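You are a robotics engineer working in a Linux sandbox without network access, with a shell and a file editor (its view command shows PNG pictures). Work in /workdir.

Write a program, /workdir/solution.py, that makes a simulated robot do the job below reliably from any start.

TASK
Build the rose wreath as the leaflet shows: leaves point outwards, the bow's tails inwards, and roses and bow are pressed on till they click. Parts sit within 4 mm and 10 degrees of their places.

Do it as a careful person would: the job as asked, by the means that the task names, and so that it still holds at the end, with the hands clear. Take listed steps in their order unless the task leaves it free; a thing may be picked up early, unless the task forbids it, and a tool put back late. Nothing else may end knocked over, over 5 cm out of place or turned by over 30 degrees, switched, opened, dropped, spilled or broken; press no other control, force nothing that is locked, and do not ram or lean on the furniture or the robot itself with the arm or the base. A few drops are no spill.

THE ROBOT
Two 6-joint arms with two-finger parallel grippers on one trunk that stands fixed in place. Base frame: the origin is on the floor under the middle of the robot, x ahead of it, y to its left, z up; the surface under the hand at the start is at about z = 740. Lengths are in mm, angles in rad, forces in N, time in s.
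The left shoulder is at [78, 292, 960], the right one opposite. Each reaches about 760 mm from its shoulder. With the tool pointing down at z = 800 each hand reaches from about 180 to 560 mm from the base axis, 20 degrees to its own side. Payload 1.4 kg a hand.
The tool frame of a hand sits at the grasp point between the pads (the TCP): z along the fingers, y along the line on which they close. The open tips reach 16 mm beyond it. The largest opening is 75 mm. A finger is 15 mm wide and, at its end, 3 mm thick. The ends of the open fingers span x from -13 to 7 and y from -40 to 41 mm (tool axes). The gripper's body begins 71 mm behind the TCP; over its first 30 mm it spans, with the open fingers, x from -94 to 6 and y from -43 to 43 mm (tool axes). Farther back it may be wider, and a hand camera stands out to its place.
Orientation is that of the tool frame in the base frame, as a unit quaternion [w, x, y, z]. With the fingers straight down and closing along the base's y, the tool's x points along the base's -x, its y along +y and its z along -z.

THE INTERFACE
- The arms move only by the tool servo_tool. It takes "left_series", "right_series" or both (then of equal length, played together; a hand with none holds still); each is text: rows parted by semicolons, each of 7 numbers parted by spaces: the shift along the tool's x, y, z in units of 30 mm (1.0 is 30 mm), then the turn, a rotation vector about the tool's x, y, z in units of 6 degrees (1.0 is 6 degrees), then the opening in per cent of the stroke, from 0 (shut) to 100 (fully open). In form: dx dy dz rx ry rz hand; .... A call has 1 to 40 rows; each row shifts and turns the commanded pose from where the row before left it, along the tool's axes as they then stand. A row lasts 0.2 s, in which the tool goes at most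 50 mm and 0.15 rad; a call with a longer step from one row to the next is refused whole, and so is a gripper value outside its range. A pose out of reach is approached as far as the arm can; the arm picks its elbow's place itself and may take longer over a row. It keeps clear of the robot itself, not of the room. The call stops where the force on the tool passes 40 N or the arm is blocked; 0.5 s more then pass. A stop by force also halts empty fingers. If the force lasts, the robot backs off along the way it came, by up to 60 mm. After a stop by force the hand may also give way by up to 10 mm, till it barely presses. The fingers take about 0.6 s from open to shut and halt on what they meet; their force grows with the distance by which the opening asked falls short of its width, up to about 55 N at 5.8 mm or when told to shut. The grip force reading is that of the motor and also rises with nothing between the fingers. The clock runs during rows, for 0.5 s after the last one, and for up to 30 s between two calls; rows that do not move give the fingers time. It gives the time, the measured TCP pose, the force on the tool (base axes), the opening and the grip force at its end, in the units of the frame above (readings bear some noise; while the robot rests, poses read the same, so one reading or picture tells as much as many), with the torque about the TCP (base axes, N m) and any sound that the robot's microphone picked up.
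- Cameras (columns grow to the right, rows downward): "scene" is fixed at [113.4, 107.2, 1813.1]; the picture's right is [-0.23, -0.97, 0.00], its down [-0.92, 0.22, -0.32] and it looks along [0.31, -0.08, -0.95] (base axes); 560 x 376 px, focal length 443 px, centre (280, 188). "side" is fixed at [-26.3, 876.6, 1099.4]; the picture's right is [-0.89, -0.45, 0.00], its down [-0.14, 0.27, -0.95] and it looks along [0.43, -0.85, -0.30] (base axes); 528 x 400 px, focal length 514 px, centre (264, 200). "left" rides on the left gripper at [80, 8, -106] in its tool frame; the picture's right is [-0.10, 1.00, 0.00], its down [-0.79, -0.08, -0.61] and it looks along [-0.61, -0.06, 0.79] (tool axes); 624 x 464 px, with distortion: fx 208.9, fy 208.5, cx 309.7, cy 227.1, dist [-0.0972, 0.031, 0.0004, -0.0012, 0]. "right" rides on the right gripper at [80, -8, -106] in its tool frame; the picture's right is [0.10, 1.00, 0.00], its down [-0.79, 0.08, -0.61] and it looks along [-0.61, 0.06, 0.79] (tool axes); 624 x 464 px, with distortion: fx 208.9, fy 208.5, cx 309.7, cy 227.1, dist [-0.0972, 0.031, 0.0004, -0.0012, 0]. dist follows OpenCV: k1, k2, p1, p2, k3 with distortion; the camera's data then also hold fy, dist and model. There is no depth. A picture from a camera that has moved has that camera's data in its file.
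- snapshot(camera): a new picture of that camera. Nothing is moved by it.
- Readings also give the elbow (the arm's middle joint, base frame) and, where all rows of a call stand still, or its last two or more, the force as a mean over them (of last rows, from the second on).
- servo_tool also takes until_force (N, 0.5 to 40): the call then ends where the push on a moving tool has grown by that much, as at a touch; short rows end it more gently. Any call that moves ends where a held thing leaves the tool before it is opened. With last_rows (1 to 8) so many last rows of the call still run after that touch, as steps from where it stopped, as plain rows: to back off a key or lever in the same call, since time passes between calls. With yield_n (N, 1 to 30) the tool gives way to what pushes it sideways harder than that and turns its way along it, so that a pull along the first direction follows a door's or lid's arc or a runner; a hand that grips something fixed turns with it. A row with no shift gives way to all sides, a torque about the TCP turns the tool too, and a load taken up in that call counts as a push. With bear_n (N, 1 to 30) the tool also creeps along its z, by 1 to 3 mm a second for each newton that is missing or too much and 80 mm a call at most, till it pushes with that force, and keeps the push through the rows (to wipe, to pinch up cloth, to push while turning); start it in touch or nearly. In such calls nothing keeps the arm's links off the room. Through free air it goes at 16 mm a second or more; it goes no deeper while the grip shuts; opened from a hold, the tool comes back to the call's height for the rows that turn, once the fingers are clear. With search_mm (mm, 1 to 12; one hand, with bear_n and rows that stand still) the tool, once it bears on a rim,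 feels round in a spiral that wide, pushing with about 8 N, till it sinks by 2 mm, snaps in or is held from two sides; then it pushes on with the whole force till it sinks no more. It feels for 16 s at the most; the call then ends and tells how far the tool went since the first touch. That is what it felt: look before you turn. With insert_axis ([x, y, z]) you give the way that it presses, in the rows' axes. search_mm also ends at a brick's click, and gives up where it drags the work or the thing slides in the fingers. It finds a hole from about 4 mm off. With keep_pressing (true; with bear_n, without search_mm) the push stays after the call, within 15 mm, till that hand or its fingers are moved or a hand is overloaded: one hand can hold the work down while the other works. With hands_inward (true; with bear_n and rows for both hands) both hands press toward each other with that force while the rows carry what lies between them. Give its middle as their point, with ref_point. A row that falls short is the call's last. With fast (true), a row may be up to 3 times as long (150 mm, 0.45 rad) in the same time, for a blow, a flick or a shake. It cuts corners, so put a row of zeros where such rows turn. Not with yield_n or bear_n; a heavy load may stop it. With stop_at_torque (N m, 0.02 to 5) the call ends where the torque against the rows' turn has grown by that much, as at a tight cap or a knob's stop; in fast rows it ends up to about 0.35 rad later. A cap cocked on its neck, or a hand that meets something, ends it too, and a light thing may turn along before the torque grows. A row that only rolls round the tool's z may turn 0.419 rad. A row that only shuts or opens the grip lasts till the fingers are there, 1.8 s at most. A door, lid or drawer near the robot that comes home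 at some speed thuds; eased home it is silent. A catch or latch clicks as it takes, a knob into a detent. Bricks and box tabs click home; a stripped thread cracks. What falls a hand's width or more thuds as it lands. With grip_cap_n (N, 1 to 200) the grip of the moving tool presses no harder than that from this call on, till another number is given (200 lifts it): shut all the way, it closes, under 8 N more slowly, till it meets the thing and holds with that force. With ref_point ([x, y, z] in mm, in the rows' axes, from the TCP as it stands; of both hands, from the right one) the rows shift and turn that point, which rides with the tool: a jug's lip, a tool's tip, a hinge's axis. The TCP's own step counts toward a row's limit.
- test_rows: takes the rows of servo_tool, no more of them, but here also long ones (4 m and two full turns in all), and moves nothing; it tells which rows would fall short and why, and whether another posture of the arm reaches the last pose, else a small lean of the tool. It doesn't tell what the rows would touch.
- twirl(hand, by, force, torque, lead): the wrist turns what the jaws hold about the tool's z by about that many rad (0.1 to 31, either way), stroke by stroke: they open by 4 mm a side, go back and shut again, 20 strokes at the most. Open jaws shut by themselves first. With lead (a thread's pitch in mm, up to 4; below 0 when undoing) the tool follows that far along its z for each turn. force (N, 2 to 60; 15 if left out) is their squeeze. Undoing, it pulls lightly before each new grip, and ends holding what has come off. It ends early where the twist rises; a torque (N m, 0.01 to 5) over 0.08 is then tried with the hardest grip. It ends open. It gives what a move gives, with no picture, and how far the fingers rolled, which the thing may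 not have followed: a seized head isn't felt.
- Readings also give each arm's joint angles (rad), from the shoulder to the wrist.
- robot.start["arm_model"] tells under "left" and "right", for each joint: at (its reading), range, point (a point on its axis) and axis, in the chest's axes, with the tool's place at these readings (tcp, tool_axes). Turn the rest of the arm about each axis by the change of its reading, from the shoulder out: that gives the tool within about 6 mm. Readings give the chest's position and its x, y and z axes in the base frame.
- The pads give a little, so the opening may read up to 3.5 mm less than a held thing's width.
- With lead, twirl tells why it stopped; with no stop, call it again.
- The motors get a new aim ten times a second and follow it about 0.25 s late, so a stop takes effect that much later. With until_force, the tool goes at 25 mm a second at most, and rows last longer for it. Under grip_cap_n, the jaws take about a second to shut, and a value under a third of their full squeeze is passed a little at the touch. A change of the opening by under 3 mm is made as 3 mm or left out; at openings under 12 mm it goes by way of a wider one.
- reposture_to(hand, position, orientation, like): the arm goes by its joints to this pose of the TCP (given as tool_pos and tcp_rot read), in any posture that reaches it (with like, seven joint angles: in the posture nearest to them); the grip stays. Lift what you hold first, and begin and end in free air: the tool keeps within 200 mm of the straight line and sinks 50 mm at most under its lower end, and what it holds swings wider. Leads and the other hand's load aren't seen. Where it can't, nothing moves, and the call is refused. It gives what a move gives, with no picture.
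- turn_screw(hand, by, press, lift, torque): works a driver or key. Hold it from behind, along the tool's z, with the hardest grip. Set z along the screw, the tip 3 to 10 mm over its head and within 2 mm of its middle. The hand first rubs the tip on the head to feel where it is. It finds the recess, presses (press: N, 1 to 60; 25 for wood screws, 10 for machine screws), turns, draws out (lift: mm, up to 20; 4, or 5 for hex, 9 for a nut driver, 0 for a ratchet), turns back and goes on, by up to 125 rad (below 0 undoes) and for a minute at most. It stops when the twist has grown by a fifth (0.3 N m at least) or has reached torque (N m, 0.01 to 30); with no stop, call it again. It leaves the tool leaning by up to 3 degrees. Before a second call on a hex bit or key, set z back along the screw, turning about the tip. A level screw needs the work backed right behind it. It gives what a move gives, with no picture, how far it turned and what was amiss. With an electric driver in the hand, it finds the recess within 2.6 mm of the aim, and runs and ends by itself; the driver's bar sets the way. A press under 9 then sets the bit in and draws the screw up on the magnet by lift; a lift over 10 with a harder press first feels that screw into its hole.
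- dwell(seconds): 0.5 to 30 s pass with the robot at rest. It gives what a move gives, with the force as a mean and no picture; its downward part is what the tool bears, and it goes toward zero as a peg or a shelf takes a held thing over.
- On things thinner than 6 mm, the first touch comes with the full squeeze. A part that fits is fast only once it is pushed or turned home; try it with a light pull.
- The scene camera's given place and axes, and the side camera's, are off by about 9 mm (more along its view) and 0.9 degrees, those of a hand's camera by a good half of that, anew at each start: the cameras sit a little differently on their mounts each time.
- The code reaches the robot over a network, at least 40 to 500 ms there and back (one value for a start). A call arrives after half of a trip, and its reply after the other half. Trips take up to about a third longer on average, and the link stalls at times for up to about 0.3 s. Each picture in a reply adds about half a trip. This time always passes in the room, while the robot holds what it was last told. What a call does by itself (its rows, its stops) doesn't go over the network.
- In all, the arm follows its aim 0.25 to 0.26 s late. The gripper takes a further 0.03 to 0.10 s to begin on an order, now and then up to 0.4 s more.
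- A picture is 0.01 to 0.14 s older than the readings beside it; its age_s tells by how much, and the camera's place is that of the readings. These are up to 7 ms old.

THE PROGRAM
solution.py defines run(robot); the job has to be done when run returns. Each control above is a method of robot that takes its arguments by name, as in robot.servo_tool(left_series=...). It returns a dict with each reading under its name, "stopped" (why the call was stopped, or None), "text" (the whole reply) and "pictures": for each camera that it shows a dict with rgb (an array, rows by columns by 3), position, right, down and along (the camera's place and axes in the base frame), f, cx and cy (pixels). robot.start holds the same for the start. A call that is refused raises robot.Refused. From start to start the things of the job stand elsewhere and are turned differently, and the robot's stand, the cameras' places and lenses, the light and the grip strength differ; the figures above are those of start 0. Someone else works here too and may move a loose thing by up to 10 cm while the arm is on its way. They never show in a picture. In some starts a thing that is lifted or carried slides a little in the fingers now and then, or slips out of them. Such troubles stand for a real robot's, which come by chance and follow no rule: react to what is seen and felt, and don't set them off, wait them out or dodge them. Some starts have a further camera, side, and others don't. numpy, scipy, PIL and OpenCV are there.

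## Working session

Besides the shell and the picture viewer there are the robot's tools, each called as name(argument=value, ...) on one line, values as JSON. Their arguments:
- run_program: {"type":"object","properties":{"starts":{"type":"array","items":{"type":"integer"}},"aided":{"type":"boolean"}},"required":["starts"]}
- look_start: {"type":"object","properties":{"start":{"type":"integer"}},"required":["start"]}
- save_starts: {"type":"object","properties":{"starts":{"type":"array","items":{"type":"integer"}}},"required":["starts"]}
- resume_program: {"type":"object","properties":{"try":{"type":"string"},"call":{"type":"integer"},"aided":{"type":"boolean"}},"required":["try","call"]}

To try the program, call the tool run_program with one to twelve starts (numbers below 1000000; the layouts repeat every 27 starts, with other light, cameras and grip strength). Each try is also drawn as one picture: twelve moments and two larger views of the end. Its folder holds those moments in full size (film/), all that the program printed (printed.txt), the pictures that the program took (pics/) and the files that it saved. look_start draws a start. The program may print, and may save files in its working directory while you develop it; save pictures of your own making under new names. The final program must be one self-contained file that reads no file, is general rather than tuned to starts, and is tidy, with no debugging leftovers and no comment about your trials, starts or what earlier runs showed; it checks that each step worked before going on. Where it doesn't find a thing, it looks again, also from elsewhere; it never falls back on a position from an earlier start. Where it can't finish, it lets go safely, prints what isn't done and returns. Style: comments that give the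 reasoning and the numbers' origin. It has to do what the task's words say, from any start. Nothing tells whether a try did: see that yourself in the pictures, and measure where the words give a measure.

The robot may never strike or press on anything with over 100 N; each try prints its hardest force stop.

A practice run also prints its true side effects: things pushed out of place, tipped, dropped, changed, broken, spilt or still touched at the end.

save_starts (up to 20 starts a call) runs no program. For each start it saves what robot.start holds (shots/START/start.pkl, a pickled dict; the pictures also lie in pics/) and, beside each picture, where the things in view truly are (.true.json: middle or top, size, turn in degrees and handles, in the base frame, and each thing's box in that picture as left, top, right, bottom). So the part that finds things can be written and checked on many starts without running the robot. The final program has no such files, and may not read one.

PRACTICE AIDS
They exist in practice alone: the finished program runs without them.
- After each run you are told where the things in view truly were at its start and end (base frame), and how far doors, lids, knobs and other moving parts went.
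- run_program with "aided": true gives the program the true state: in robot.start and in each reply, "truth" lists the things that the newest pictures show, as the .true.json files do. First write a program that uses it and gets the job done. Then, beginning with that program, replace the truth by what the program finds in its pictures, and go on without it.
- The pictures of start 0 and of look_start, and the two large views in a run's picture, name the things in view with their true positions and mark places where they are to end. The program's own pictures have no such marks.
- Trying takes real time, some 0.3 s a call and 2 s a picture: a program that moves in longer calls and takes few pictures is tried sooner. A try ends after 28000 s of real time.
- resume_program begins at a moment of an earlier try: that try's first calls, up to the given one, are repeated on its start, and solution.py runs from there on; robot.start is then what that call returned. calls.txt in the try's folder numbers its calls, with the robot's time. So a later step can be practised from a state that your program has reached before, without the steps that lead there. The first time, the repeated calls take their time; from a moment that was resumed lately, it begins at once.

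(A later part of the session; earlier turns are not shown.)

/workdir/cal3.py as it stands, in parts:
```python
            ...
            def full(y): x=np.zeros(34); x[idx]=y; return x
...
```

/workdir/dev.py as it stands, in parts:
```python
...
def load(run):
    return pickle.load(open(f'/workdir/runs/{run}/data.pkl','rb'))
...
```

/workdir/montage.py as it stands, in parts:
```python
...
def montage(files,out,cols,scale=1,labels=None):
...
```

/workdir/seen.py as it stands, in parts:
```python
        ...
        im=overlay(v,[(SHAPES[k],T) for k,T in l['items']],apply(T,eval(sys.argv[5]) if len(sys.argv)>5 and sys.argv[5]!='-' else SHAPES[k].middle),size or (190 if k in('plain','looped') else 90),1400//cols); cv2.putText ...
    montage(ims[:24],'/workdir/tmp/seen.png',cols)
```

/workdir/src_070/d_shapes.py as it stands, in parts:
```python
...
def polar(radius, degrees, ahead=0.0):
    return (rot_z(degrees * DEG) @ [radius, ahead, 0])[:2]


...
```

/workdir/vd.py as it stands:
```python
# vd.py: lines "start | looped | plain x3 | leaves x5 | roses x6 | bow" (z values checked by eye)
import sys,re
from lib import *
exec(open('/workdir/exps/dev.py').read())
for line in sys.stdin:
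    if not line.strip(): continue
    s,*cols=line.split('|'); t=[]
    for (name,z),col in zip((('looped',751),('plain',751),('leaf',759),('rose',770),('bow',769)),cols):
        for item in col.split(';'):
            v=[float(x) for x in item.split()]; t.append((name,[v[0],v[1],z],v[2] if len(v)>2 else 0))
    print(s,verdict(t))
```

run_program(starts=[220,221,222,223,224,225,226,227,228,229,230,231])

```text
start 220: the program ran to its end; ended at 2613 s after 1389 calls; force stops 0; side effects: none; picture: runs/070_start220/film.png
truly, at the start (base frame, mm): looped wreath arc middle [667.0, 16.0, 751.0], turned -39.0 degrees; plain wreath arc middle [656.0, 368.0, 763.0], turned -77.0 degrees; plain wreath arc middle [559.0, 295.0, 765.0], turned -82.0 degrees; plain wreath arc middle [492.0, 286.0, 765.0], turned -82.0 degrees; leaf sprig middle [488.0, 47.0, 742.0], turned -40.0 degrees; leaf sprig middle [577.0, -310.0, 759.0], turned 0.0 degrees; leaf sprig middle [738.0, -128.0, 742.0], turned -42.0 degrees; leaf sprig middle [520.0, -491.0, 742.0], turned 99.0 degrees; leaf sprig middle [601.0, -123.0, 742.0], turned 117.0 degrees; wreath rose middle [723.0, -438.0, 756.0], turned -149.0 degrees; wreath rose middle [379.0, -382.0, 756.0], turned 110.0 degrees; wreath rose middle [502.0, -310.0, 770.0], turned -90.0 degrees; wreath rose middle [497.0, -221.0, 770.0], turned -116.0 degrees; wreath rose middle [486.0, -111.0, 756.0], turned -132.0 degrees; wreath rose middle [359.0, -187.0, 756.0], turned 6.0 degrees; satin bow middle [529.0, 152.0, 759.0], turned -61.0 degrees
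truly, at the end (base frame, mm): looped wreath arc middle [542.0, -46.0, 751.0], turned -106.0 degrees; plain wreath arc middle [479.0, 44.0, 751.0], turned -14.0 degrees; plain wreath arc middle [440.0, -89.0, 751.0], turned 166.0 degrees; plain wreath arc middle [393.0, -4.0, 751.0], turned 74.0 degrees; leaf sprig middle [487.0, 83.0, 759.0], turned 76.0 degrees; leaf sprig middle [354.0, 5.0, 759.0], turned 164.0 degrees; leaf sprig middle [538.0, -97.0, 759.0], turned -44.0 degrees; leaf sprig middle [431.0, -128.0, 759.0], turned -104.0 degrees; leaf sprig middle [566.0, 2.0, 759.0], turned 13.0 degrees; wreath rose middle [509.0, 41.0, 770.0], turned -92.0 degrees; wreath rose middle [410.0, -86.0, 770.0], turned 180.0 degrees; wreath rose middle [397.0, 26.0, 770.0], turned 170.0 degrees; wreath rose middle [448.0, 56.0, 770.0], turned 4.0 degrees; wreath rose middle [470.0, -101.0, 770.0], turned 147.0 degrees; wreath rose middle [380.0, -34.0, 770.0], turned -4.0 degrees; satin bow middle [519.0, -38.0, 769.0], turned -106.0 degrees
Setback: a place is out of the right arm's reach
Setback: no free way for the right arm
The wreath is built.

start 221: the program ran to its end; ended at 2133 s after 1170 calls; force stops 0; side effects: none; picture: runs/070_start221/film.png
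truly, at the start (base frame, mm): looped wreath arc middle [561.0, 70.0, 751.0], turned 78.0 degrees; plain wreath arc middle [588.0, 358.0, 758.0], turned -112.0 degrees; plain wreath arc middle [465.0, 374.0, 765.0], turned -106.0 degrees; plain wreath arc middle [400.0, 393.0, 765.0], turned -106.0 degrees; leaf sprig middle [294.0, 4.0, 742.0], turned 113.0 degrees; leaf sprig middle [477.0, -210.0, 759.0], turned 0.0 degrees; leaf sprig middle [577.0, -237.0, 742.0], turned -73.0 degrees; leaf sprig middle [558.0, -134.0, 749.0], turned 150.0 degrees; leaf sprig middle [681.0, -335.0, 742.0], turned 55.0 degrees; wreath rose middle [275.0, -107.0, 756.0], turned 115.0 degrees; wreath rose middle [327.0, -233.0, 770.0], turned 68.0 degrees; wreath rose middle [383.0, -152.0, 770.0], turned 85.0 degrees; wreath rose middle [385.0, -369.0, 756.0], turned 24.0 degrees; wreath rose middle [456.0, -369.0, 756.0], turned -30.0 degrees; wreath rose middle [394.0, -16.0, 756.0], turned 28.0 degrees; satin bow middle [395.0, 133.0, 754.0], turned 129.0 degrees
truly, at the end (base frame, mm): looped wreath arc middle [301.0, 123.0, 751.0], turned 30.0 degrees; plain wreath arc middle [282.0, 13.0, 751.0], turned 120.0 degrees; plain wreath arc middle [376.0, -15.0, 751.0], turned -150.0 degrees; plain wreath arc middle [404.0, 81.0, 751.0], turned -61.0 degrees; leaf sprig middle [251.0, 106.0, 759.0], turned 148.0 degrees; leaf sprig middle [339.0, 157.0, 759.0], turned 92.0 degrees; leaf sprig middle [249.0, -8.0, 759.0], turned -150.0 degrees; leaf sprig middle [397.0, -48.0, 759.0], turned -60.0 degrees; leaf sprig middle [438.0, 101.0, 759.0], turned 29.0 degrees; wreath rose middle [423.0, 57.0, 770.0], turned -152.0 degrees; wreath rose middle [263.0, 37.0, 770.0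], turned 31.0 degrees; wreath rose middle [352.0, -33.0, 770.0], turned 40.0 degrees; wreath rose middle [295.0, -17.0, 770.0], turned 97.0 degrees; wreath rose middle [406.0, -2.0, 770.0], turned -24.0 degrees; wreath rose middle [392.0, 111.0, 770.0], turned -5.0 degrees; satin bow middle [313.0, 101.0, 769.0], turned 31.0 degrees
Setback: stopped in row 14 (right hand): the held thing left the tool; the commanded pose is now the measured one
Setback: the leaf is not where it was
Setback: no grasp for the leaf
Setback: no grasp for the leaf
The wreath is built.

start 222: the program ran to its end; ended at 2753 s after 1181 calls; force stops 0; side effects: none; picture: runs/070_start222/film.png
truly, at the start (base frame, mm): looped wreath arc middle [634.0, 131.0, 751.0], turned -122.0 degrees; plain wreath arc middle [374.0, 240.0, 751.0], turned -7.0 degrees; plain wreath arc middle [512.0, 431.0, 765.0], turned -106.0 degrees; plain wreath arc middle [446.0, 449.0, 765.0], turned -106.0 degrees; leaf sprig middle [492.0, -19.0, 742.0], turned 12.0 degrees; leaf sprig middle [527.0, -160.0, 759.0], turned 0.0 degrees; leaf sprig middle [347.0, -5.0, 742.0], turned 40.0 degrees; leaf sprig middle [672.0, -20.0, 742.0], turned 39.0 degrees; leaf sprig middle [408.0, -365.0, 742.0], turned -106.0 degrees; wreath rose middle [329.0, 111.0, 756.0], turned -63.0 degrees; wreath rose middle [455.0, -230.0, 770.0], turned -26.0 degrees; wreath rose middle [452.0, -160.0, 770.0], turned -90.0 degrees; wreath rose middle [317.0, -149.0, 756.0], turned -137.0 degrees; wreath rose middle [521.0, -243.0, 770.0], turned 177.0 degrees; wreath rose middle [482.0, 44.0, 756.0], turned 27.0 degrees; satin bow middle [345.0, 529.0, 756.0], turned 70.0 degrees
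truly, at the end (base frame, mm): looped wreath arc middle [304.0, 86.0, 751.0], turned 90.0 degrees; plain wreath arc middle [460.0, 85.0, 751.0], turned -89.0 degrees; plain wreath arc middle [391.0, 155.0, 751.0], turned 1.0 degrees; plain wreath arc middle [389.0, 15.0, 751.0], turned -179.0 degrees; leaf sprig middle [500.0, 87.0, 759.0], turned 1.0 degrees; leaf sprig middle [294.0, 33.0, 759.0], turned -152.0 degrees; leaf sprig middle [391.0, -24.0, 759.0], turned -89.0 degrees; leaf sprig middle [389.0, 194.0, 759.0], turned 91.0 degrees; leaf sprig middle [294.0, 136.0, 759.0], turned 152.0 degrees; wreath rose middle [421.0, 159.0, 770.0], turned 61.0 degrees; wreath rose middle [360.0, 11.0, 770.0], turned 5.0 degrees; wreath rose middle [465.0, 56.0, 770.0], turned -15.0 degrees; wreath rose middle [359.0, 158.0, 770.0], turned 137.0 degrees; wreath rose middle [422.0, 12.0, 770.0], turned 125.0 degrees; wreath rose middle [464.0, 118.0, 770.0], turned -10.0 degrees; satin bow middle [329.0, 85.0, 769.0], turned 90.0 degrees
Setback: the bow is not where it was
The wreath is built.

start 223: the program ran to its end; ended at 2721 s after 1452 calls; force stops 0; side effects: none; picture: runs/070_start223/film.png
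truly, at the start (base frame, mm): looped wreath arc middle [593.0, 39.0, 751.0], turned -86.0 degrees; plain wreath arc middle [649.0, 253.0, 762.0], turned 59.0 degrees; plain wreath arc middle [536.0, 359.0, 765.0], turned -91.0 degrees; plain wreath arc middle [468.0, 360.0, 765.0], turned -91.0 degrees; leaf sprig middle [366.0, -46.0, 742.0], turned 6.0 degrees; leaf sprig middle [529.0, -219.0, 759.0], turned 2.0 degrees; leaf sprig middle [311.0, -328.0, 742.0], turned -80.0 degrees; leaf sprig middle [631.0, -110.0, 742.0], turned -38.0 degrees; leaf sprig middle [626.0, -188.0, 742.0], turned -63.0 degrees; wreath rose middle [496.0, 2.0, 756.0], turned -16.0 degrees; wreath rose middle [591.0, -346.0, 760.0], turned -8.0 degrees; wreath rose middle [454.0, -221.0, 770.0], turned -88.0 degrees; wreath rose middle [320.0, -188.0, 756.0], turned -122.0 degrees; wreath rose middle [435.0, -390.0, 756.0], turned -103.0 degrees; wreath rose middle [418.0, 45.0, 756.0], turned -109.0 degrees; satin bow middle [323.0, 120.0, 754.0], turned 1.0 degrees
truly, at the end (base frame, mm): looped wreath arc middle [479.0, 28.0, 751.0], turned -94.0 degrees; plain wreath arc middle [325.0, 42.0, 751.0], turned 86.0 degrees; plain wreath arc middle [400.0, 105.0, 751.0], turned -4.0 degrees; plain wreath arc middle [388.0, -34.0, 751.0], turned 176.0 degrees; leaf sprig middle [285.0, 43.0, 759.0], turned 176.0 degrees; leaf sprig middle [493.0, 80.0, 759.0], turned 24.0 degrees; leaf sprig middle [486.0, -23.0, 759.0], turned -32.0 degrees; leaf sprig middle [386.0, -74.0, 759.0], turned -94.0 degrees; leaf sprig middle [401.0, 144.0, 759.0], turned 86.0 degrees; wreath rose middle [430.0, 107.0, 770.0], turned -66.0 degrees; wreath rose middle [323.0, 72.0, 770.0], turned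 146.0 degrees; wreath rose middle [357.0, -36.0, 770.0], turned -32.0 degrees; wreath rose middle [368.0, 111.0, 770.0], turned -107.0 degrees; wreath rose middle [420.0, -40.0, 770.0], turned 15.0 degrees; wreath rose middle [318.0, 9.0, 770.0], turned -104.0 degrees; satin bow middle [455.0, 31.0, 769.0], turned -94.0 degrees
Setback: the leaf may have been moved
Setback: the leaf has slipped out
The wreath is built.

start 224: the program ran to its end; ended at 2354 s after 1176 calls; force stops 0; side effects: none; picture: runs/070_start224/film.png
truly, at the start (base frame, mm): looped wreath arc middle [470.0, -4.0, 751.0], turned 177.0 degrees; plain wreath arc middle [541.0, 208.0, 760.0], turned 134.0 degrees; plain wreath arc middle [414.0, 211.0, 765.0], turned -86.0 degrees; plain wreath arc middle [326.0, 222.0, 765.0], turned 93.0 degrees; leaf sprig middle [262.0, 2.0, 742.0], turned -77.0 degrees; leaf sprig middle [445.0, -307.0, 759.0], turned -2.0 degrees; leaf sprig middle [227.0, -278.0, 742.0], turned 87.0 degrees; leaf sprig middle [468.0, -549.0, 742.0], turned -49.0 degrees; leaf sprig middle [281.0, -480.0, 742.0], turned -71.0 degrees; wreath rose middle [277.0, -164.0, 756.0], turned -37.0 degrees; wreath rose middle [398.0, -114.0, 756.0], turned 100.0 degrees; wreath rose middle [374.0, -271.0, 770.0], turned -29.0 degrees; wreath rose middle [319.0, -93.0, 756.0], turned -11.0 degrees; wreath rose middle [545.0, -209.0, 760.0], turned -92.0 degrees; wreath rose middle [597.0, -396.0, 756.0], turned 62.0 degrees; satin bow middle [228.0, 188.0, 755.0], turned -20.0 degrees
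truly, at the end (base frame, mm): looped wreath arc middle [318.0, 15.0, 751.0], turned 63.0 degrees; plain wreath arc middle [360.0, -86.0, 751.0], turned 153.0 degrees; plain wreath arc middle [454.0, -58.0, 751.0], turned -117.0 degrees; plain wreath arc middle [426.0, 36.0, 751.0], turned -27.0 degrees; leaf sprig middle [490.0, -75.0, 759.0], turned -27.0 degrees; leaf sprig middle [343.0, -122.0, 759.0], turned -117.0 degrees; leaf sprig middle [443.0, 72.0, 759.0], turned 63.0 degrees; leaf sprig middle [285.0, -27.0, 759.0], turned -179.0 degrees; leaf sprig middle [332.0, 64.0, 759.0], turned 125.0 degrees; wreath rose middle [455.0, 26.0, 770.0], turned -60.0 degrees; wreath rose middle [444.0, -86.0, 770.0], turned -159.0 degrees; wreath rose middle [332.0, -76.0, 770.0], turned 6.0 degrees; wreath rose middle [473.0, -31.0, 770.0], turned 58.0 degrees; wreath rose middle [387.0, -105.0, 770.0], turned -107.0 degrees; wreath rose middle [399.0, 55.0, 770.0], turned 63.0 degrees; satin bow middle [339.0, 3.0, 769.0], turned 64.0 degrees
Setback: the plain arc may have been moved
Setback: the plain arc is not where it was
The wreath is built.

start 225: the program ran to its end; ended at 2092 s after 1014 calls; force stops 0; side effects: none; picture: runs/070_start225/film.png
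truly, at the start (base frame, mm): looped wreath arc middle [559.0, 37.0, 751.0], turned -41.0 degrees; plain wreath arc middle [528.0, 267.0, 765.0], turned -121.0 degrees; plain wreath arc middle [432.0, 273.0, 765.0], turned -99.0 degrees; plain wreath arc middle [365.0, 284.0, 765.0], turned -99.0 degrees; leaf sprig middle [452.0, -95.0, 742.0], turned 67.0 degrees; leaf sprig middle [483.0, -304.0, 759.0], turned -3.0 degrees; leaf sprig middle [627.0, -163.0, 742.0], turned 15.0 degrees; leaf sprig middle [288.0, -131.0, 742.0], turned -77.0 degrees; leaf sprig middle [568.0, -355.0, 749.0], turned -158.0 degrees; wreath rose middle [551.0, -463.0, 756.0], turned -61.0 degrees; wreath rose middle [325.0, -406.0, 770.0], turned -118.0 degrees; wreath rose middle [408.0, -300.0, 770.0], turned -93.0 degrees; wreath rose middle [374.0, -196.0, 770.0], turned 150.0 degrees; wreath rose middle [502.0, -225.0, 770.0], turned 6.0 degrees; wreath rose middle [374.0, -83.0, 756.0], turned -124.0 degrees; satin bow middle [273.0, 302.0, 768.0], turned -161.0 degrees
truly, at the end (base frame, mm): looped wreath arc middle [434.0, 55.0, 751.0], turned -86.0 degrees; plain wreath arc middle [350.0, -19.0, 751.0], turned -177.0 degrees; plain wreath arc middle [345.0, 121.0, 751.0], turned 3.0 degrees; plain wreath arc middle [278.0, 49.0, 751.0], turned 93.0 degrees; leaf sprig middle [341.0, 160.0, 759.0], turned 93.0 degrees; leaf sprig middle [447.0, 6.0, 759.0], turned -24.0 degrees; leaf sprig middle [440.0, 109.0, 759.0], turned 32.0 degrees; leaf sprig middle [239.0, 46.0, 759.0], turned -177.0 degrees; leaf sprig middle [354.0, -58.0, 759.0], turned -87.0 degrees; wreath rose middle [272.0, 79.0, 770.0], turned -26.0 degrees; wreath rose middle [321.0, -25.0, 770.0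], turned 158.0 degrees; wreath rose middle [375.0, 126.0, 770.0], turned 3.0 degrees; wreath rose middle [383.0, -21.0, 770.0], turned 53.0 degrees; wreath rose middle [275.0, 16.0, 770.0], turned 34.0 degrees; wreath rose middle [312.0, 123.0, 770.0], turned 35.0 degrees; satin bow middle [409.0, 55.0, 769.0], turned -86.0 degrees
The wreath is built.

start 226: the program ran to its end; ended at 2655 s after 1175 calls; force stops 0; side effects: none; picture: runs/070_start226/film.png
truly, at the start (base frame, mm): looped wreath arc middle [533.0, 77.0, 751.0], turned -139.0 degrees; plain wreath arc middle [465.0, 343.0, 765.0], turned -87.0 degrees; plain wreath arc middle [397.0, 339.0, 765.0], turned -87.0 degrees; plain wreath arc middle [330.0, 336.0, 765.0], turned -87.0 degrees; leaf sprig middle [354.0, -381.0, 742.0], turned 138.0 degrees; leaf sprig middle [427.0, -210.0, 759.0], turned 0.0 degrees; leaf sprig middle [218.0, -169.0, 750.0], turned -9.0 degrees; leaf sprig middle [578.0, -122.0, 742.0], turned -54.0 degrees; leaf sprig middle [227.0, -258.0, 750.0], turned 64.0 degrees; wreath rose middle [273.0, -25.0, 756.0], turned 63.0 degrees; wreath rose middle [204.0, -85.0, 756.0], turned -3.0 degrees; wreath rose middle [329.0, -216.0, 770.0], turned 93.0 degrees; wreath rose middle [572.0, -275.0, 756.0], turned 48.0 degrees; wreath rose middle [381.0, -71.0, 756.0], turned 129.0 degrees; wreath rose middle [483.0, -63.0, 756.0], turned 45.0 degrees; satin bow middle [535.0, 220.0, 754.0], turned 140.0 degrees
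truly, at the end (base frame, mm): looped wreath arc middle [271.0, 85.0, 751.0], turned 65.0 degrees; plain wreath arc middle [319.0, -15.0, 751.0], turned 156.0 degrees; plain wreath arc middle [380.0, 110.0, 751.0], turned -25.0 degrees; plain wreath arc middle [412.0, 17.0, 751.0], turned -115.0 degrees; leaf sprig middle [240.0, 42.0, 759.0], turned -177.0 degrees; leaf sprig middle [283.0, 135.0, 759.0], turned 127.0 degrees; leaf sprig middle [448.0, 2.0, 759.0], turned -25.0 degrees; leaf sprig middle [395.0, 147.0, 759.0], turned 65.0 degrees; leaf sprig middle [304.0, -52.0, 759.0], turned -114.0 degrees; wreath rose middle [409.0, 101.0, 770.0], turned 140.0 degrees; wreath rose middle [403.0, -12.0, 770.0], turned -133.0 degrees; wreath rose middle [290.0, -7.0, 770.0], turned 131.0 degrees; wreath rose middle [347.0, -33.0, 770.0], turned 6.0 degrees; wreath rose middle [430.0, 45.0, 770.0], turned -21.0 degrees; wreath rose middle [352.0, 128.0, 770.0], turned -52.0 degrees; satin bow middle [293.0, 74.0, 769.0], turned 66.0 degrees
Setback: the leaf was not gripped well
Setback: the right arm fell short
The wreath is built.

start 227: the program ran to its end; ended at 2499 s after 1104 calls; force stops 0; side effects: none; picture: runs/070_start227/film.png
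truly, at the start (base frame, mm): looped wreath arc middle [582.0, 32.0, 751.0], turned 94.0 degrees; plain wreath arc middle [566.0, 315.0, 765.0], turned 78.0 degrees; plain wreath arc middle [480.0, 340.0, 765.0], turned -91.0 degrees; plain wreath arc middle [412.0, 342.0, 765.0], turned -91.0 degrees; leaf sprig middle [565.0, 183.0, 742.0], turned -11.0 degrees; leaf sprig middle [490.0, -223.0, 759.0], turned -2.0 degrees; leaf sprig middle [395.0, -455.0, 742.0], turned -166.0 degrees; leaf sprig middle [322.0, -220.0, 749.0], turned 50.0 degrees; leaf sprig middle [356.0, -68.0, 742.0], turned 5.0 degrees; wreath rose middle [353.0, 0.0, 756.0], turned 130.0 degrees; wreath rose middle [276.0, -61.0, 756.0], turned 34.0 degrees; wreath rose middle [415.0, -220.0, 770.0], turned -92.0 degrees; wreath rose middle [452.0, -12.0, 756.0], turned -105.0 degrees; wreath rose middle [458.0, -299.0, 770.0], turned -2.0 degrees; wreath rose middle [584.0, -348.0, 758.0], turned -158.0 degrees; satin bow middle [302.0, 396.0, 759.0], turned -59.0 degrees
truly, at the end (base frame, mm): looped wreath arc middle [355.0, 100.0, 751.0], turned -10.0 degrees; plain wreath arc middle [271.0, 28.0, 751.0], turned 80.0 degrees; plain wreath arc middle [408.0, 1.0, 751.0], turned -100.0 degrees; plain wreath arc middle [326.0, -54.0, 751.0], turned 170.0 degrees; leaf sprig middle [320.0, -93.0, 759.0], turned -100.0 degrees; leaf sprig middle [447.0, -5.0, 759.0], turned -10.0 degrees; leaf sprig middle [232.0, 33.0, 759.0], turned 170.0 degrees; leaf sprig middle [305.0, 119.0, 759.0], turned 108.0 degrees; leaf sprig middle [406.0, 102.0, 759.0], turned 52.0 degrees; wreath rose middle [296.0, -53.0, 770.0], turned 60.0 degrees; wreath rose middle [272.0, 58.0, 770.0], turned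 32.0 degrees; wreath rose middle [407.0, -29.0, 770.0], turned 44.0 degrees; wreath rose middle [261.0, -4.0, 770.0], turned -139.0 degrees; wreath rose middle [357.0, -64.0, 770.0], turned -100.0 degrees; wreath rose middle [418.0, 32.0, 770.0], turned -7.0 degrees; satin bow middle [350.0, 76.0, 769.0], turned -9.0 degrees
Setback: the plain arc may have been moved
Setback: the plain arc is not where it was
Setback: the white rose is not where it was
The wreath is built.

start 228: the program ran to its end; ended at 2223 s after 1247 calls; force stops 0; side effects: none; picture: runs/070_start228/film.png
truly, at the start (base frame, mm): looped wreath arc middle [617.0, -67.0, 751.0], turned 125.0 degrees; plain wreath arc middle [600.0, 117.0, 751.0], turned -175.0 degrees; plain wreath arc middle [546.0, 271.0, 765.0], turned -102.0 degrees; plain wreath arc middle [480.0, 285.0, 765.0], turned -102.0 degrees; leaf sprig middle [482.0, -10.0, 742.0], turned -19.0 degrees; leaf sprig middle [577.0, -310.0, 759.0], turned 0.0 degrees; leaf sprig middle [610.0, -471.0, 742.0], turned 176.0 degrees; leaf sprig middle [429.0, -102.0, 742.0], turned -17.0 degrees; leaf sprig middle [388.0, -516.0, 742.0], turned -118.0 degrees; wreath rose middle [468.0, -482.0, 756.0], turned -101.0 degrees; wreath rose middle [367.0, -258.0, 756.0], turned 119.0 degrees; wreath rose middle [502.0, -310.0, 770.0], turned -90.0 degrees; wreath rose middle [545.0, -460.0, 756.0], turned 172.0 degrees; wreath rose middle [730.0, -249.0, 756.0], turned -156.0 degrees; wreath rose middle [691.0, -396.0, 756.0], turned 93.0 degrees; satin bow middle [437.0, 146.0, 754.0], turned -50.0 degrees
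truly, at the end (base frame, mm): looped wreath arc middle [363.0, 101.0, 751.0], turned 60.0 degrees; plain wreath arc middle [401.0, -4.0, 751.0], turned 151.0 degrees; plain wreath arc middle [473.0, 116.0, 751.0], turned -30.0 degrees; plain wreath arc middle [497.0, 21.0, 751.0], turned -120.0 degrees; leaf sprig middle [379.0, 149.0, 759.0], turned 122.0 degrees; leaf sprig middle [491.0, 151.0, 759.0], turned 60.0 degrees; leaf sprig middle [384.0, -39.0, 759.0], turned -119.0 degrees; leaf sprig middle [532.0, 2.0, 759.0], turned -30.0 degrees; leaf sprig middle [328.0, 60.0, 759.0], turned 178.0 degrees; wreath rose middle [373.0, 7.0, 770.0], turned -11.0 degrees; wreath rose middle [501.0, 104.0, 770.0], turned 51.0 degrees; wreath rose middle [486.0, -7.0, 770.0], turned 155.0 degrees; wreath rose middle [428.0, -23.0, 770.0], turned -160.0 degrees; wreath rose middle [447.0, 136.0, 770.0], turned 36.0 degrees; wreath rose middle [517.0, 47.0, 770.0], turned 158.0 degrees; satin bow middle [383.0, 87.0, 769.0], turned 60.0 degrees
Setback: the looped arc may have been moved
Setback: the looped arc is not where it was
The wreath is built.

start 229: the program ran to its end; ended at 2512 s after 1159 calls; force stops 0; side effects: none; picture: runs/070_start229/film.png
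truly, at the start (base frame, mm): looped wreath arc middle [686.0, -23.0, 751.0], turned -119.0 degrees; plain wreath arc middle [670.0, 271.0, 760.0], turned -99.0 degrees; plain wreath arc middle [556.0, 251.0, 765.0], turned -85.0 degrees; plain wreath arc middle [488.0, 245.0, 765.0], turned -85.0 degrees; leaf sprig middle [395.0, -339.0, 749.0], turned -8.0 degrees; leaf sprig middle [577.0, -260.0, 759.0], turned 0.0 degrees; leaf sprig middle [631.0, -452.0, 742.0], turned 11.0 degrees; leaf sprig middle [492.0, -41.0, 742.0], turned 109.0 degrees; leaf sprig middle [573.0, -71.0, 742.0], turned -91.0 degrees; wreath rose middle [441.0, -404.0, 756.0], turned -63.0 degrees; wreath rose middle [642.0, -233.0, 770.0], turned -8.0 degrees; wreath rose middle [496.0, -216.0, 770.0], turned 52.0 degrees; wreath rose middle [513.0, -444.0, 756.0], turned -166.0 degrees; wreath rose middle [380.0, -10.0, 756.0], turned -44.0 degrees; wreath rose middle [535.0, -357.0, 770.0], turned 105.0 degrees; satin bow middle [536.0, 94.0, 754.0], turned 73.0 degrees
truly, at the end (base frame, mm): looped wreath arc middle [526.0, -23.0, 751.0], turned -90.0 degrees; plain wreath arc middle [439.0, -91.0, 751.0], turned 180.0 degrees; plain wreath arc middle [442.0, 48.0, 751.0], turned 0.0 degrees; plain wreath arc middle [371.0, -20.0, 751.0], turned 90.0 degrees; leaf sprig middle [536.0, -73.0, 759.0], turned -28.0 degrees; leaf sprig middle [440.0, 88.0, 759.0], turned 90.0 degrees; leaf sprig middle [440.0, -130.0, 759.0], turned -90.0 degrees; leaf sprig middle [332.0, -21.0, 759.0], turned 180.0 degrees; leaf sprig middle [536.0, 30.0, 759.0], turned 28.0 degrees; wreath rose middle [409.0, -95.0, 770.0], turned 145.0 degrees; wreath rose middle [367.0, 10.0, 770.0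], turned -25.0 degrees; wreath rose middle [471.0, 52.0, 770.0], turned 159.0 degrees; wreath rose middle [367.0, -52.0, 770.0], turned 53.0 degrees; wreath rose middle [409.0, 53.0, 770.0], turned 63.0 degrees; wreath rose middle [471.0, -95.0, 770.0], turned -146.0 degrees; satin bow middle [501.0, -21.0, 769.0], turned -90.0 degrees
The wreath is built.

start 230: the program ran to its end; ended at 2497 s after 1188 calls; force stops 0; side effects: none; picture: runs/070_start230/film.png
truly, at the start (base frame, mm): looped wreath arc middle [600.0, 50.0, 751.0], turned -14.0 degrees; plain wreath arc middle [329.0, 196.0, 761.0], turned 76.0 degrees; plain wreath arc middle [479.0, 343.0, 765.0], turned -81.0 degrees; plain wreath arc middle [412.0, 333.0, 765.0], turned -81.0 degrees; leaf sprig middle [505.0, 148.0, 742.0], turned 1.0 degrees; leaf sprig middle [527.0, -260.0, 759.0], turned 0.0 degrees; leaf sprig middle [351.0, -426.0, 742.0], turned -139.0 degrees; leaf sprig middle [425.0, 112.0, 742.0], turned 73.0 degrees; leaf sprig middle [422.0, -31.0, 742.0], turned -176.0 degrees; wreath rose middle [303.0, 22.0, 756.0], turned 85.0 degrees; wreath rose middle [515.0, -92.0, 756.0], turned 158.0 degrees; wreath rose middle [452.0, -260.0, 770.0], turned -90.0 degrees; wreath rose middle [662.0, -128.0, 756.0], turned 48.0 degrees; wreath rose middle [441.0, -433.0, 756.0], turned -156.0 degrees; wreath rose middle [679.0, -286.0, 756.0], turned 44.0 degrees; satin bow middle [593.0, 226.0, 757.0], turned 177.0 degrees
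truly, at the end (base frame, mm): looped wreath arc middle [466.0, -16.0, 751.0], turned -88.0 degrees; plain wreath arc middle [310.0, -20.0, 751.0], turned 93.0 degrees; plain wreath arc middle [378.0, 52.0, 751.0], turned 2.0 degrees; plain wreath arc middle [381.0, -88.0, 751.0], turned -178.0 degrees; leaf sprig middle [375.0, 91.0, 759.0], turned 92.0 degrees; leaf sprig middle [478.0, -65.0, 759.0], turned -26.0 degrees; leaf sprig middle [384.0, -127.0, 759.0], turned -88.0 degrees; leaf sprig middle [474.0, 37.0, 759.0], turned 30.0 degrees; leaf sprig middle [270.0, -23.0, 759.0], turned -177.0 degrees; wreath rose middle [408.0, 57.0, 770.0], turned 177.0 degrees; wreath rose middle [304.0, 10.0, 770.0], turned -126.0 degrees; wreath rose middle [351.0, -93.0, 770.0], turned -63.0 degrees; wreath rose middle [345.0, 54.0, 770.0], turned 85.0 degrees; wreath rose middle [307.0, -53.0, 770.0], turned 76.0 degrees; wreath rose middle [414.0, -90.0, 770.0], turned 33.0 degrees; satin bow middle [441.0, -16.0, 769.0], turned -88.0 degrees
Setback: stopped in row 10 (left hand): the held thing left the tool; the commanded pose is now the measured one
Setback: the leaf may have been moved
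Setback: the white rose was not gripped well
The wreath is built.

start 231: the program ran to its end; ended at 2400 s after 1225 calls; force stops 0; side effects: none; picture: runs/070_start231/film.png
truly, at the start (base frame, mm): looped wreath arc middle [500.0, 90.0, 751.0], turned 66.0 degrees; plain wreath arc middle [313.0, 167.0, 751.0], turned -75.0 degrees; plain wreath arc middle [384.0, 347.0, 765.0], turned -95.0 degrees; plain wreath arc middle [317.0, 354.0, 765.0], turned -95.0 degrees; leaf sprig middle [576.0, -295.0, 742.0], turned -89.0 degrees; leaf sprig middle [427.0, -160.0, 759.0], turned 0.0 degrees; leaf sprig middle [396.0, 53.0, 742.0], turned 7.0 degrees; leaf sprig middle [209.0, -138.0, 742.0], turned -178.0 degrees; leaf sprig middle [563.0, -35.0, 742.0], turned 49.0 degrees; wreath rose middle [414.0, -78.0, 770.0], turned -69.0 degrees; wreath rose middle [360.0, -343.0, 756.0], turned -178.0 degrees; wreath rose middle [383.0, -217.0, 770.0], turned 82.0 degrees; wreath rose middle [257.0, -310.0, 756.0], turned 13.0 degrees; wreath rose middle [282.0, 44.0, 756.0], turned 90.0 degrees; wreath rose middle [298.0, -225.0, 770.0], turned 171.0 degrees; satin bow middle [468.0, 213.0, 762.0], turned 82.0 degrees
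truly, at the end (base frame, mm): looped wreath arc middle [273.0, 119.0, 751.0], turned 63.0 degrees; plain wreath arc middle [315.0, 16.0, 751.0], turned 152.0 degrees; plain wreath arc middle [409.0, 44.0, 751.0], turned -117.0 degrees; plain wreath arc middle [381.0, 139.0, 751.0], turned -28.0 degrees; leaf sprig middle [445.0, 27.0, 759.0], turned -27.0 degrees; leaf sprig middle [287.0, 168.0, 759.0], turned 125.0 degrees; leaf sprig middle [298.0, -20.0, 759.0], turned -118.0 degrees; leaf sprig middle [239.0, 77.0, 759.0], turned -179.0 degrees; leaf sprig middle [399.0, 175.0, 759.0], turned 62.0 degrees; wreath rose middle [410.0, 129.0, 770.0], turned -76.0 degrees; wreath rose middle [287.0, 26.0, 770.0], turned -163.0 degrees; wreath rose middle [399.0, 15.0, 770.0], turned 146.0 degrees; wreath rose middle [342.0, -3.0, 770.0], turned -39.0 degrees; wreath rose middle [354.0, 158.0, 770.0], turned 58.0 degrees; wreath rose middle [428.0, 71.0, 770.0], turned -45.0 degrees; satin bow middle [294.0, 107.0, 769.0], turned 64.0 degrees
Setback: the plain arc may have been moved
Setback: the leaf was not gripped well
Setback: the leaf is not where it was
The wreath is built.
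```

```bash
cd /workdir && export OMP_NUM_THREADS=1 && cmp solution.py tmp/final_070.py && cmp solution.py runs/070_start231/solution.py && echo "solution.py is the tried file" && python3 vd.py <<'E'
220|542 -46 -106|479 44 -14;440 -89 166;393 -4 74|487 83 76;354 5 164;538 -97 -44;431 -128 -104;566 2 13|509 41;410 -86;397 26;448 56;470 -101;380 -34|519 -38 -106
221|301 123 30|282 13 120;376 -15 -150;404 81 -61|251 106 148;339 157 92;249 -8 -150;397 -48 -60;438 101 29|423 57;263 37;352 -33;295 -17;406 -2;392 111|313 101 31
222|304 86 90|460 85 -89;391 155 1;389 15 -179|500 87 1;294 33 -152;391 -24 -89;389 194 91;294 136 152|421 159;360 11;465 56;359 158;422 12;464 118|329 85 90
223|479 28 -94|325 42 86;400 105 -4;388 -34 176|285 43 176;493 80 24;486 -23 -32;386 -74 -94;401 144 86|430 107;323 72;357 -36;368 111;420 -40;318 9|455 31 -94
224|318 15 63|360 -86 153;454 -58 -117;426 36 -27|490 -75 -27;343 -122 -117;443 72 63;285 -27 -179;332 64 125|455 26;444 -86;332 -76;473 -31;387 -105;399 55|339 3 64
225|434 55 -86|350 -19 -177;345 121 3;278 49 93|341 160 93;447 6 -24;440 109 32;239 46 -177;354 -58 -87|272 79;321 -25;375 126;383 -21;275 16;312 123|409 55 -86
226|271 85 65|319 -15 156;380 110 -25;412 17 -115|240 42 -177;283 135 127;448 2 -25;395 147 65;304 -52 -114|409 101;403 -12;290 -7;347 -33;430 45;352 128|293 74 66
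227|355 100 -10|271 28 80;408 1 -100;326 -54 170|320 -93 -100;447 -5 -10;232 33 170;305 119 108;406 102 52|296 -53;272 58;407 -29;261 -4;357 -64;418 32|350 76 -9
228|363 101 60|401 -4 151;473 116 -30;497 21 -120|379 149 122;491 151 60;384 -39 -119;532 2 -30;328 60 178|373 7;501 104;486 -7;428 -23;447 136;517 47|383 87 60
229|526 -23 -90|439 -91 180;442 48 0;371 -20 90|536 -73 -28;440 88 90;440 -130 -90;332 -21 180;536 30 28|409 -95;367 10;471 52;367 -52;409 53;471 -95|501 -21 -90
230|466 -16 -88|310 -20 93;378 52 2;381 -88 -178|375 91 92;478 -65 -26;384 -127 -88;474 37 30;270 -23 -177|408 57;304 10;351 -93;345 54;307 -53;414 -90|441 -16 -88
231|273 119 63|315 16 152;409 44 -117;381 139 -28|445 27 -27;287 168 125;298 -20 -118;239 77 -179;399 175 62|410 129;287 26;399 15;342 -3;354 158;428 71|294 107 64
E
ls runs/070_start231/film | tail -5; python3 -c "
import cv2; print(cv2.imread('runs/070_start231/film.png').shape)"; cat runs/070_start2*/printed.txt | grep -v '^$' | sort | uniq -c | sort -rn
```

```text
solution.py is the tried file
220 BAD arc2 3.7/0 z+0 (1)
221 GOOD 1.5 mm 1 deg
222 GOOD 1.7 mm 1 deg
223 GOOD 2.0 mm 0 deg
224 GOOD 2.3 mm 1 deg
225 GOOD 2.3 mm 1 deg
226 GOOD 1.3 mm 1 deg
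227 GOOD 1.4 mm 1 deg
228 GOOD 1.0 mm 1 deg
229 GOOD 1.6 mm 0 deg
230 GOOD 1.2 mm 1 deg
231 GOOD 2.8 mm 1 deg
07_1068s.png
08_1317s.png
09_1621s.png
10_1996s.png
11_2400s.png
(1000, 1280, 3)
     12 The wreath is built.
      3 Setback: the plain arc may have been moved
      2 Setback: the plain arc is not where it was
      2 Setback: the leaf was not gripped well
      2 Setback: the leaf may have been moved
      2 Setback: the leaf is not where it was
      2 Setback: no grasp for the leaf
      1 Setback: the white rose was not gripped well
      1 Setback: the white rose is not where it was
      1 Setback: the right arm fell short
      1 Setback: the looped arc may have been moved
      1 Setback: the looped arc is not where it was
      1 Setback: the leaf has slipped out
      1 Setback: the bow is not where it was
      1 Setback: stopped in row 14 (right hand): the held thing left the tool; the commanded pose is now the measured one
      1 Setback: stopped in row 10 (left hand): the held thing left the tool; the commanded pose is now the measured one
      1 Setback: no free way for the right arm
      1 Setback: a place is out of the right arm's reach
```

View /workdir/runs/070_start231/film.png

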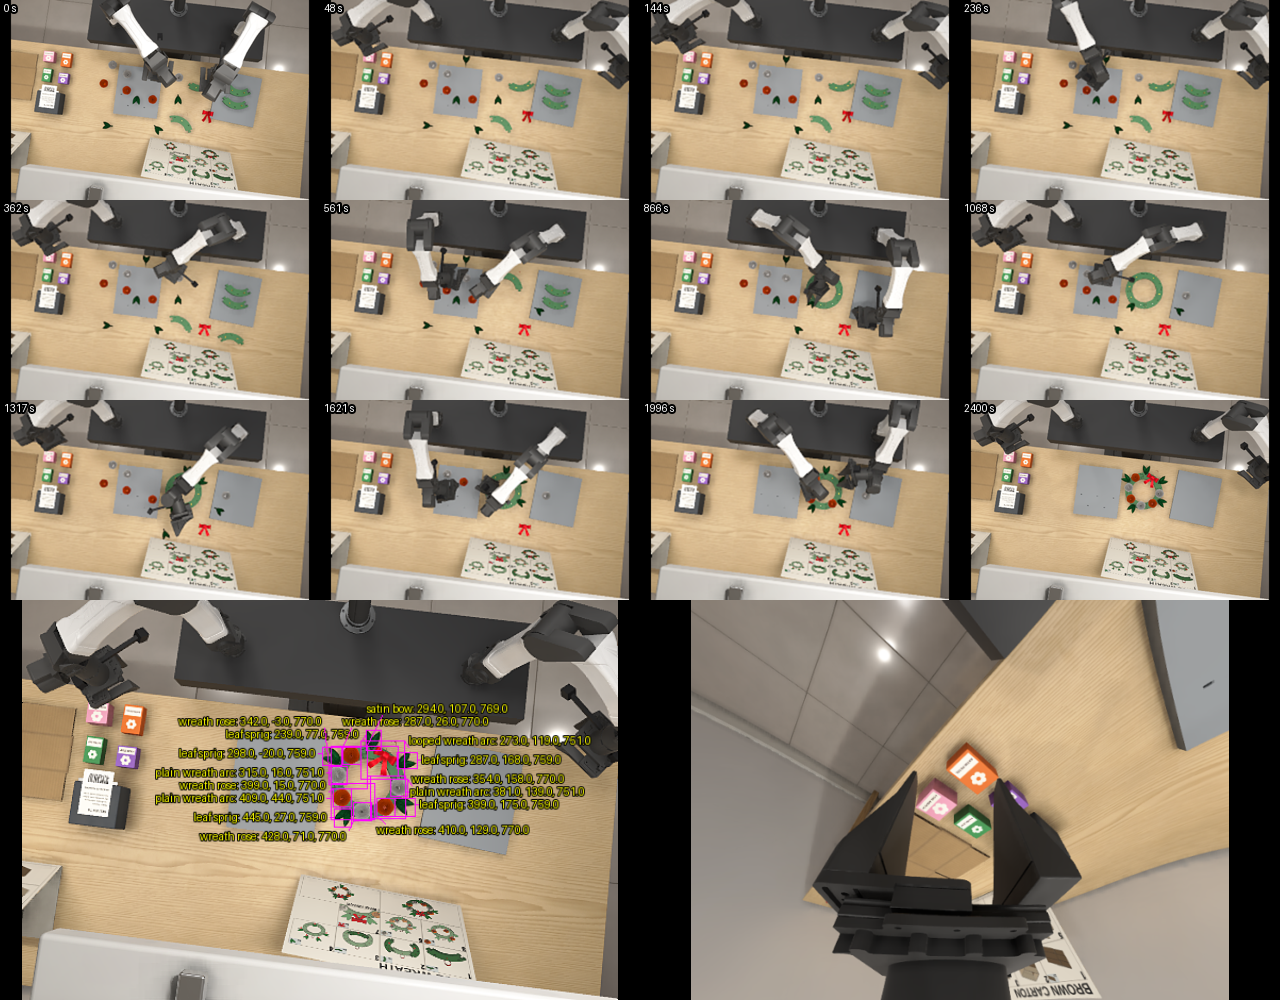

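```bash
cd /workdir && export OMP_NUM_THREADS=1 && cat > tmp/o.py <<'E'
from seen import *
# start 220: the last arc's offset for each heading that the rounded true poses allow
for name,h in (('arc yaw',-16),('line of its two leaves',np.degrees(np.arctan2(99,28))-90),('yaws of its two leaves',-15.5)):
    print(name,'%.1f mm'%np.linalg.norm(np.array([542,-46])-polar(86.7,h,-1.3)+polar(69.8,h+180,-1.3)-[393,-4]))
rings={220:(542,-46,-106),221:(301,123,30),222:(304,86,90),223:(479,28,-94),224:(318,15,63),225:(434,55,-86),226:(271,85,65),227:(355,100,-10),228:(363,101,60),229:(526,-23,-90),230:(466,-16,-88),231:(273,119,63)}
ims=[]
for s,(x,y,yaw) in rings.items():
    d=f'/workdir/runs/070_start{s}'; im=cv2.imread(sorted(glob.glob(d+'/film/*.png'))[-1])[...,::-1]
    p=json.load(open(sorted(glob.glob(d+'/pics/*scene.json'))[0])); h=yaw+90; c=np.array([x,y])-polar(86.7,h)
    u,v=np.meshgrid(np.linspace(-150,150,320),np.linspace(150,-150,320))
    X=np.dstack([c+u[...,None]*polar(1,h-90)+v[...,None]*polar(1,h),np.full(u.shape,765.)])-p['position']
    z=X@np.array(p['along']); k=im.shape[1]/560
    m=[np.float32(k*(p[o]+p['f']*(X@np.array(p[a]))/z)) for o,a in (('cx','right'),('cy','down'))]
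    out=cv2.remap(np.ascontiguousarray(im),*m,cv2.INTER_CUBIC); cv2.putText(out,str(s),(4,18),0,.6,(0,0,255),2); ims.append(out)
montage(ims,'/workdir/tmp/seen.png',4)
E
./r.sh tmp/o.py; grep -n -i -B1 -A12 "self.steps *=" src/i_wreath.py | cut -c1-140
```

```text
arc yaw 3.7 mm
line of its two leaves 3.2 mm
yaws of its two leaves 2.6 mm
```

View /workdir/tmp/seen.png

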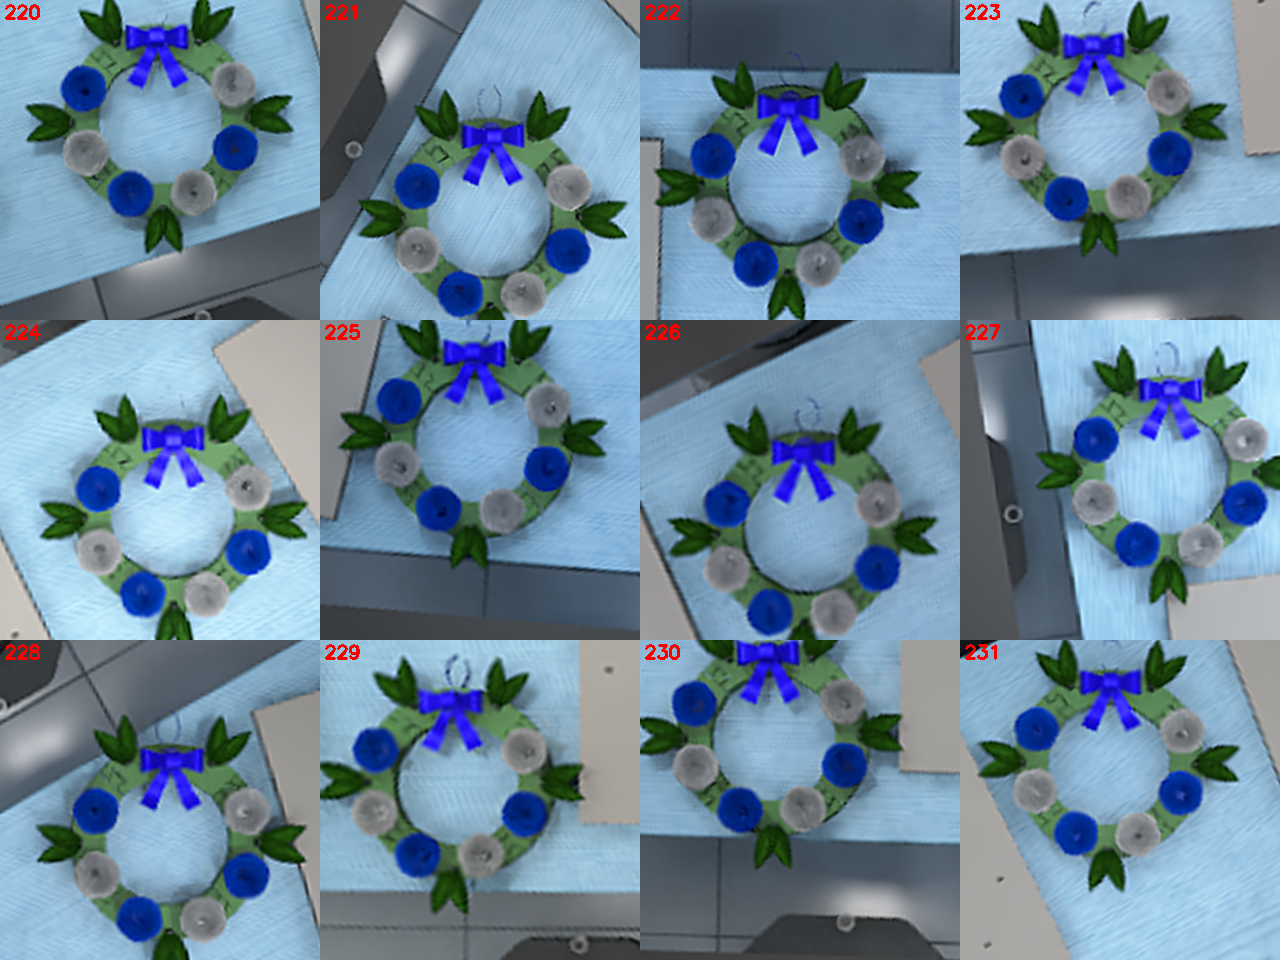

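```bash
cd /workdir && export OMP_NUM_THREADS=1 && find . -iname "*leaflet*" -not -path "./runs/*" | head; grep -n -i "orange" src/i_wreath.py | cut -c1-160; cat > tmp/o.py <<'E'
from seen import *
best=[]
for s in (231,226,224):
    d=f'/workdir/runs/070_start{s}'; p=json.load(open(sorted(glob.glob(d+'/pics/*scene.json'))[0]))
    if s==231:
        ray=np.array(p['along'])+np.array(p['right'])*((188/308*560)-p['cx'])/p['f']+np.array(p['down'])*((165/200*376)-p['cy'])/p['f']
        X=np.array(p['position'])+ray*(745-p['position'][2])/ray[2]; print(X)
        for f in glob.glob(d+'/pics/*t.json'):
            q=json.load(open(f)); r=X-q['position']; n=np.linalg.norm(r)
            if r@np.array(q['along'])/n>0.6: best.append((n/max(-r[2]/n,.05),f))
best.sort(); print(best[:4])
ims=[cv2.resize(cv2.imread(f[:-5]+'.png'),(780,580),interpolation=cv2.INTER_CUBIC) for _,f in best[:4]]
cv2.imwrite('/workdir/tmp/seen.png',np.vstack([np.hstack(ims[:2]),np.hstack(ims[2:])]))
E
./r.sh tmp/o.py
```

```text
28:            "the orange roses": [Seat("orange", quarter, RING_MID, PEGS["plain"][0]) for quarter in plain],
[718.36 185.35 745.  ]
[(np.float64(464.13889805783333), '/workdir/runs/070_start231/pics/1215_left.json'), (np.float64(468.57896033026856), '/workdir/runs/070_start231/pics/1208_left.json'), (np.float64(704.0505326034569), '/workdir/runs/070_start231/pics/669_right.json'), (np.float64(776.5780673515964), '/workdir/runs/070_start231/pics/202_left.json')]
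```

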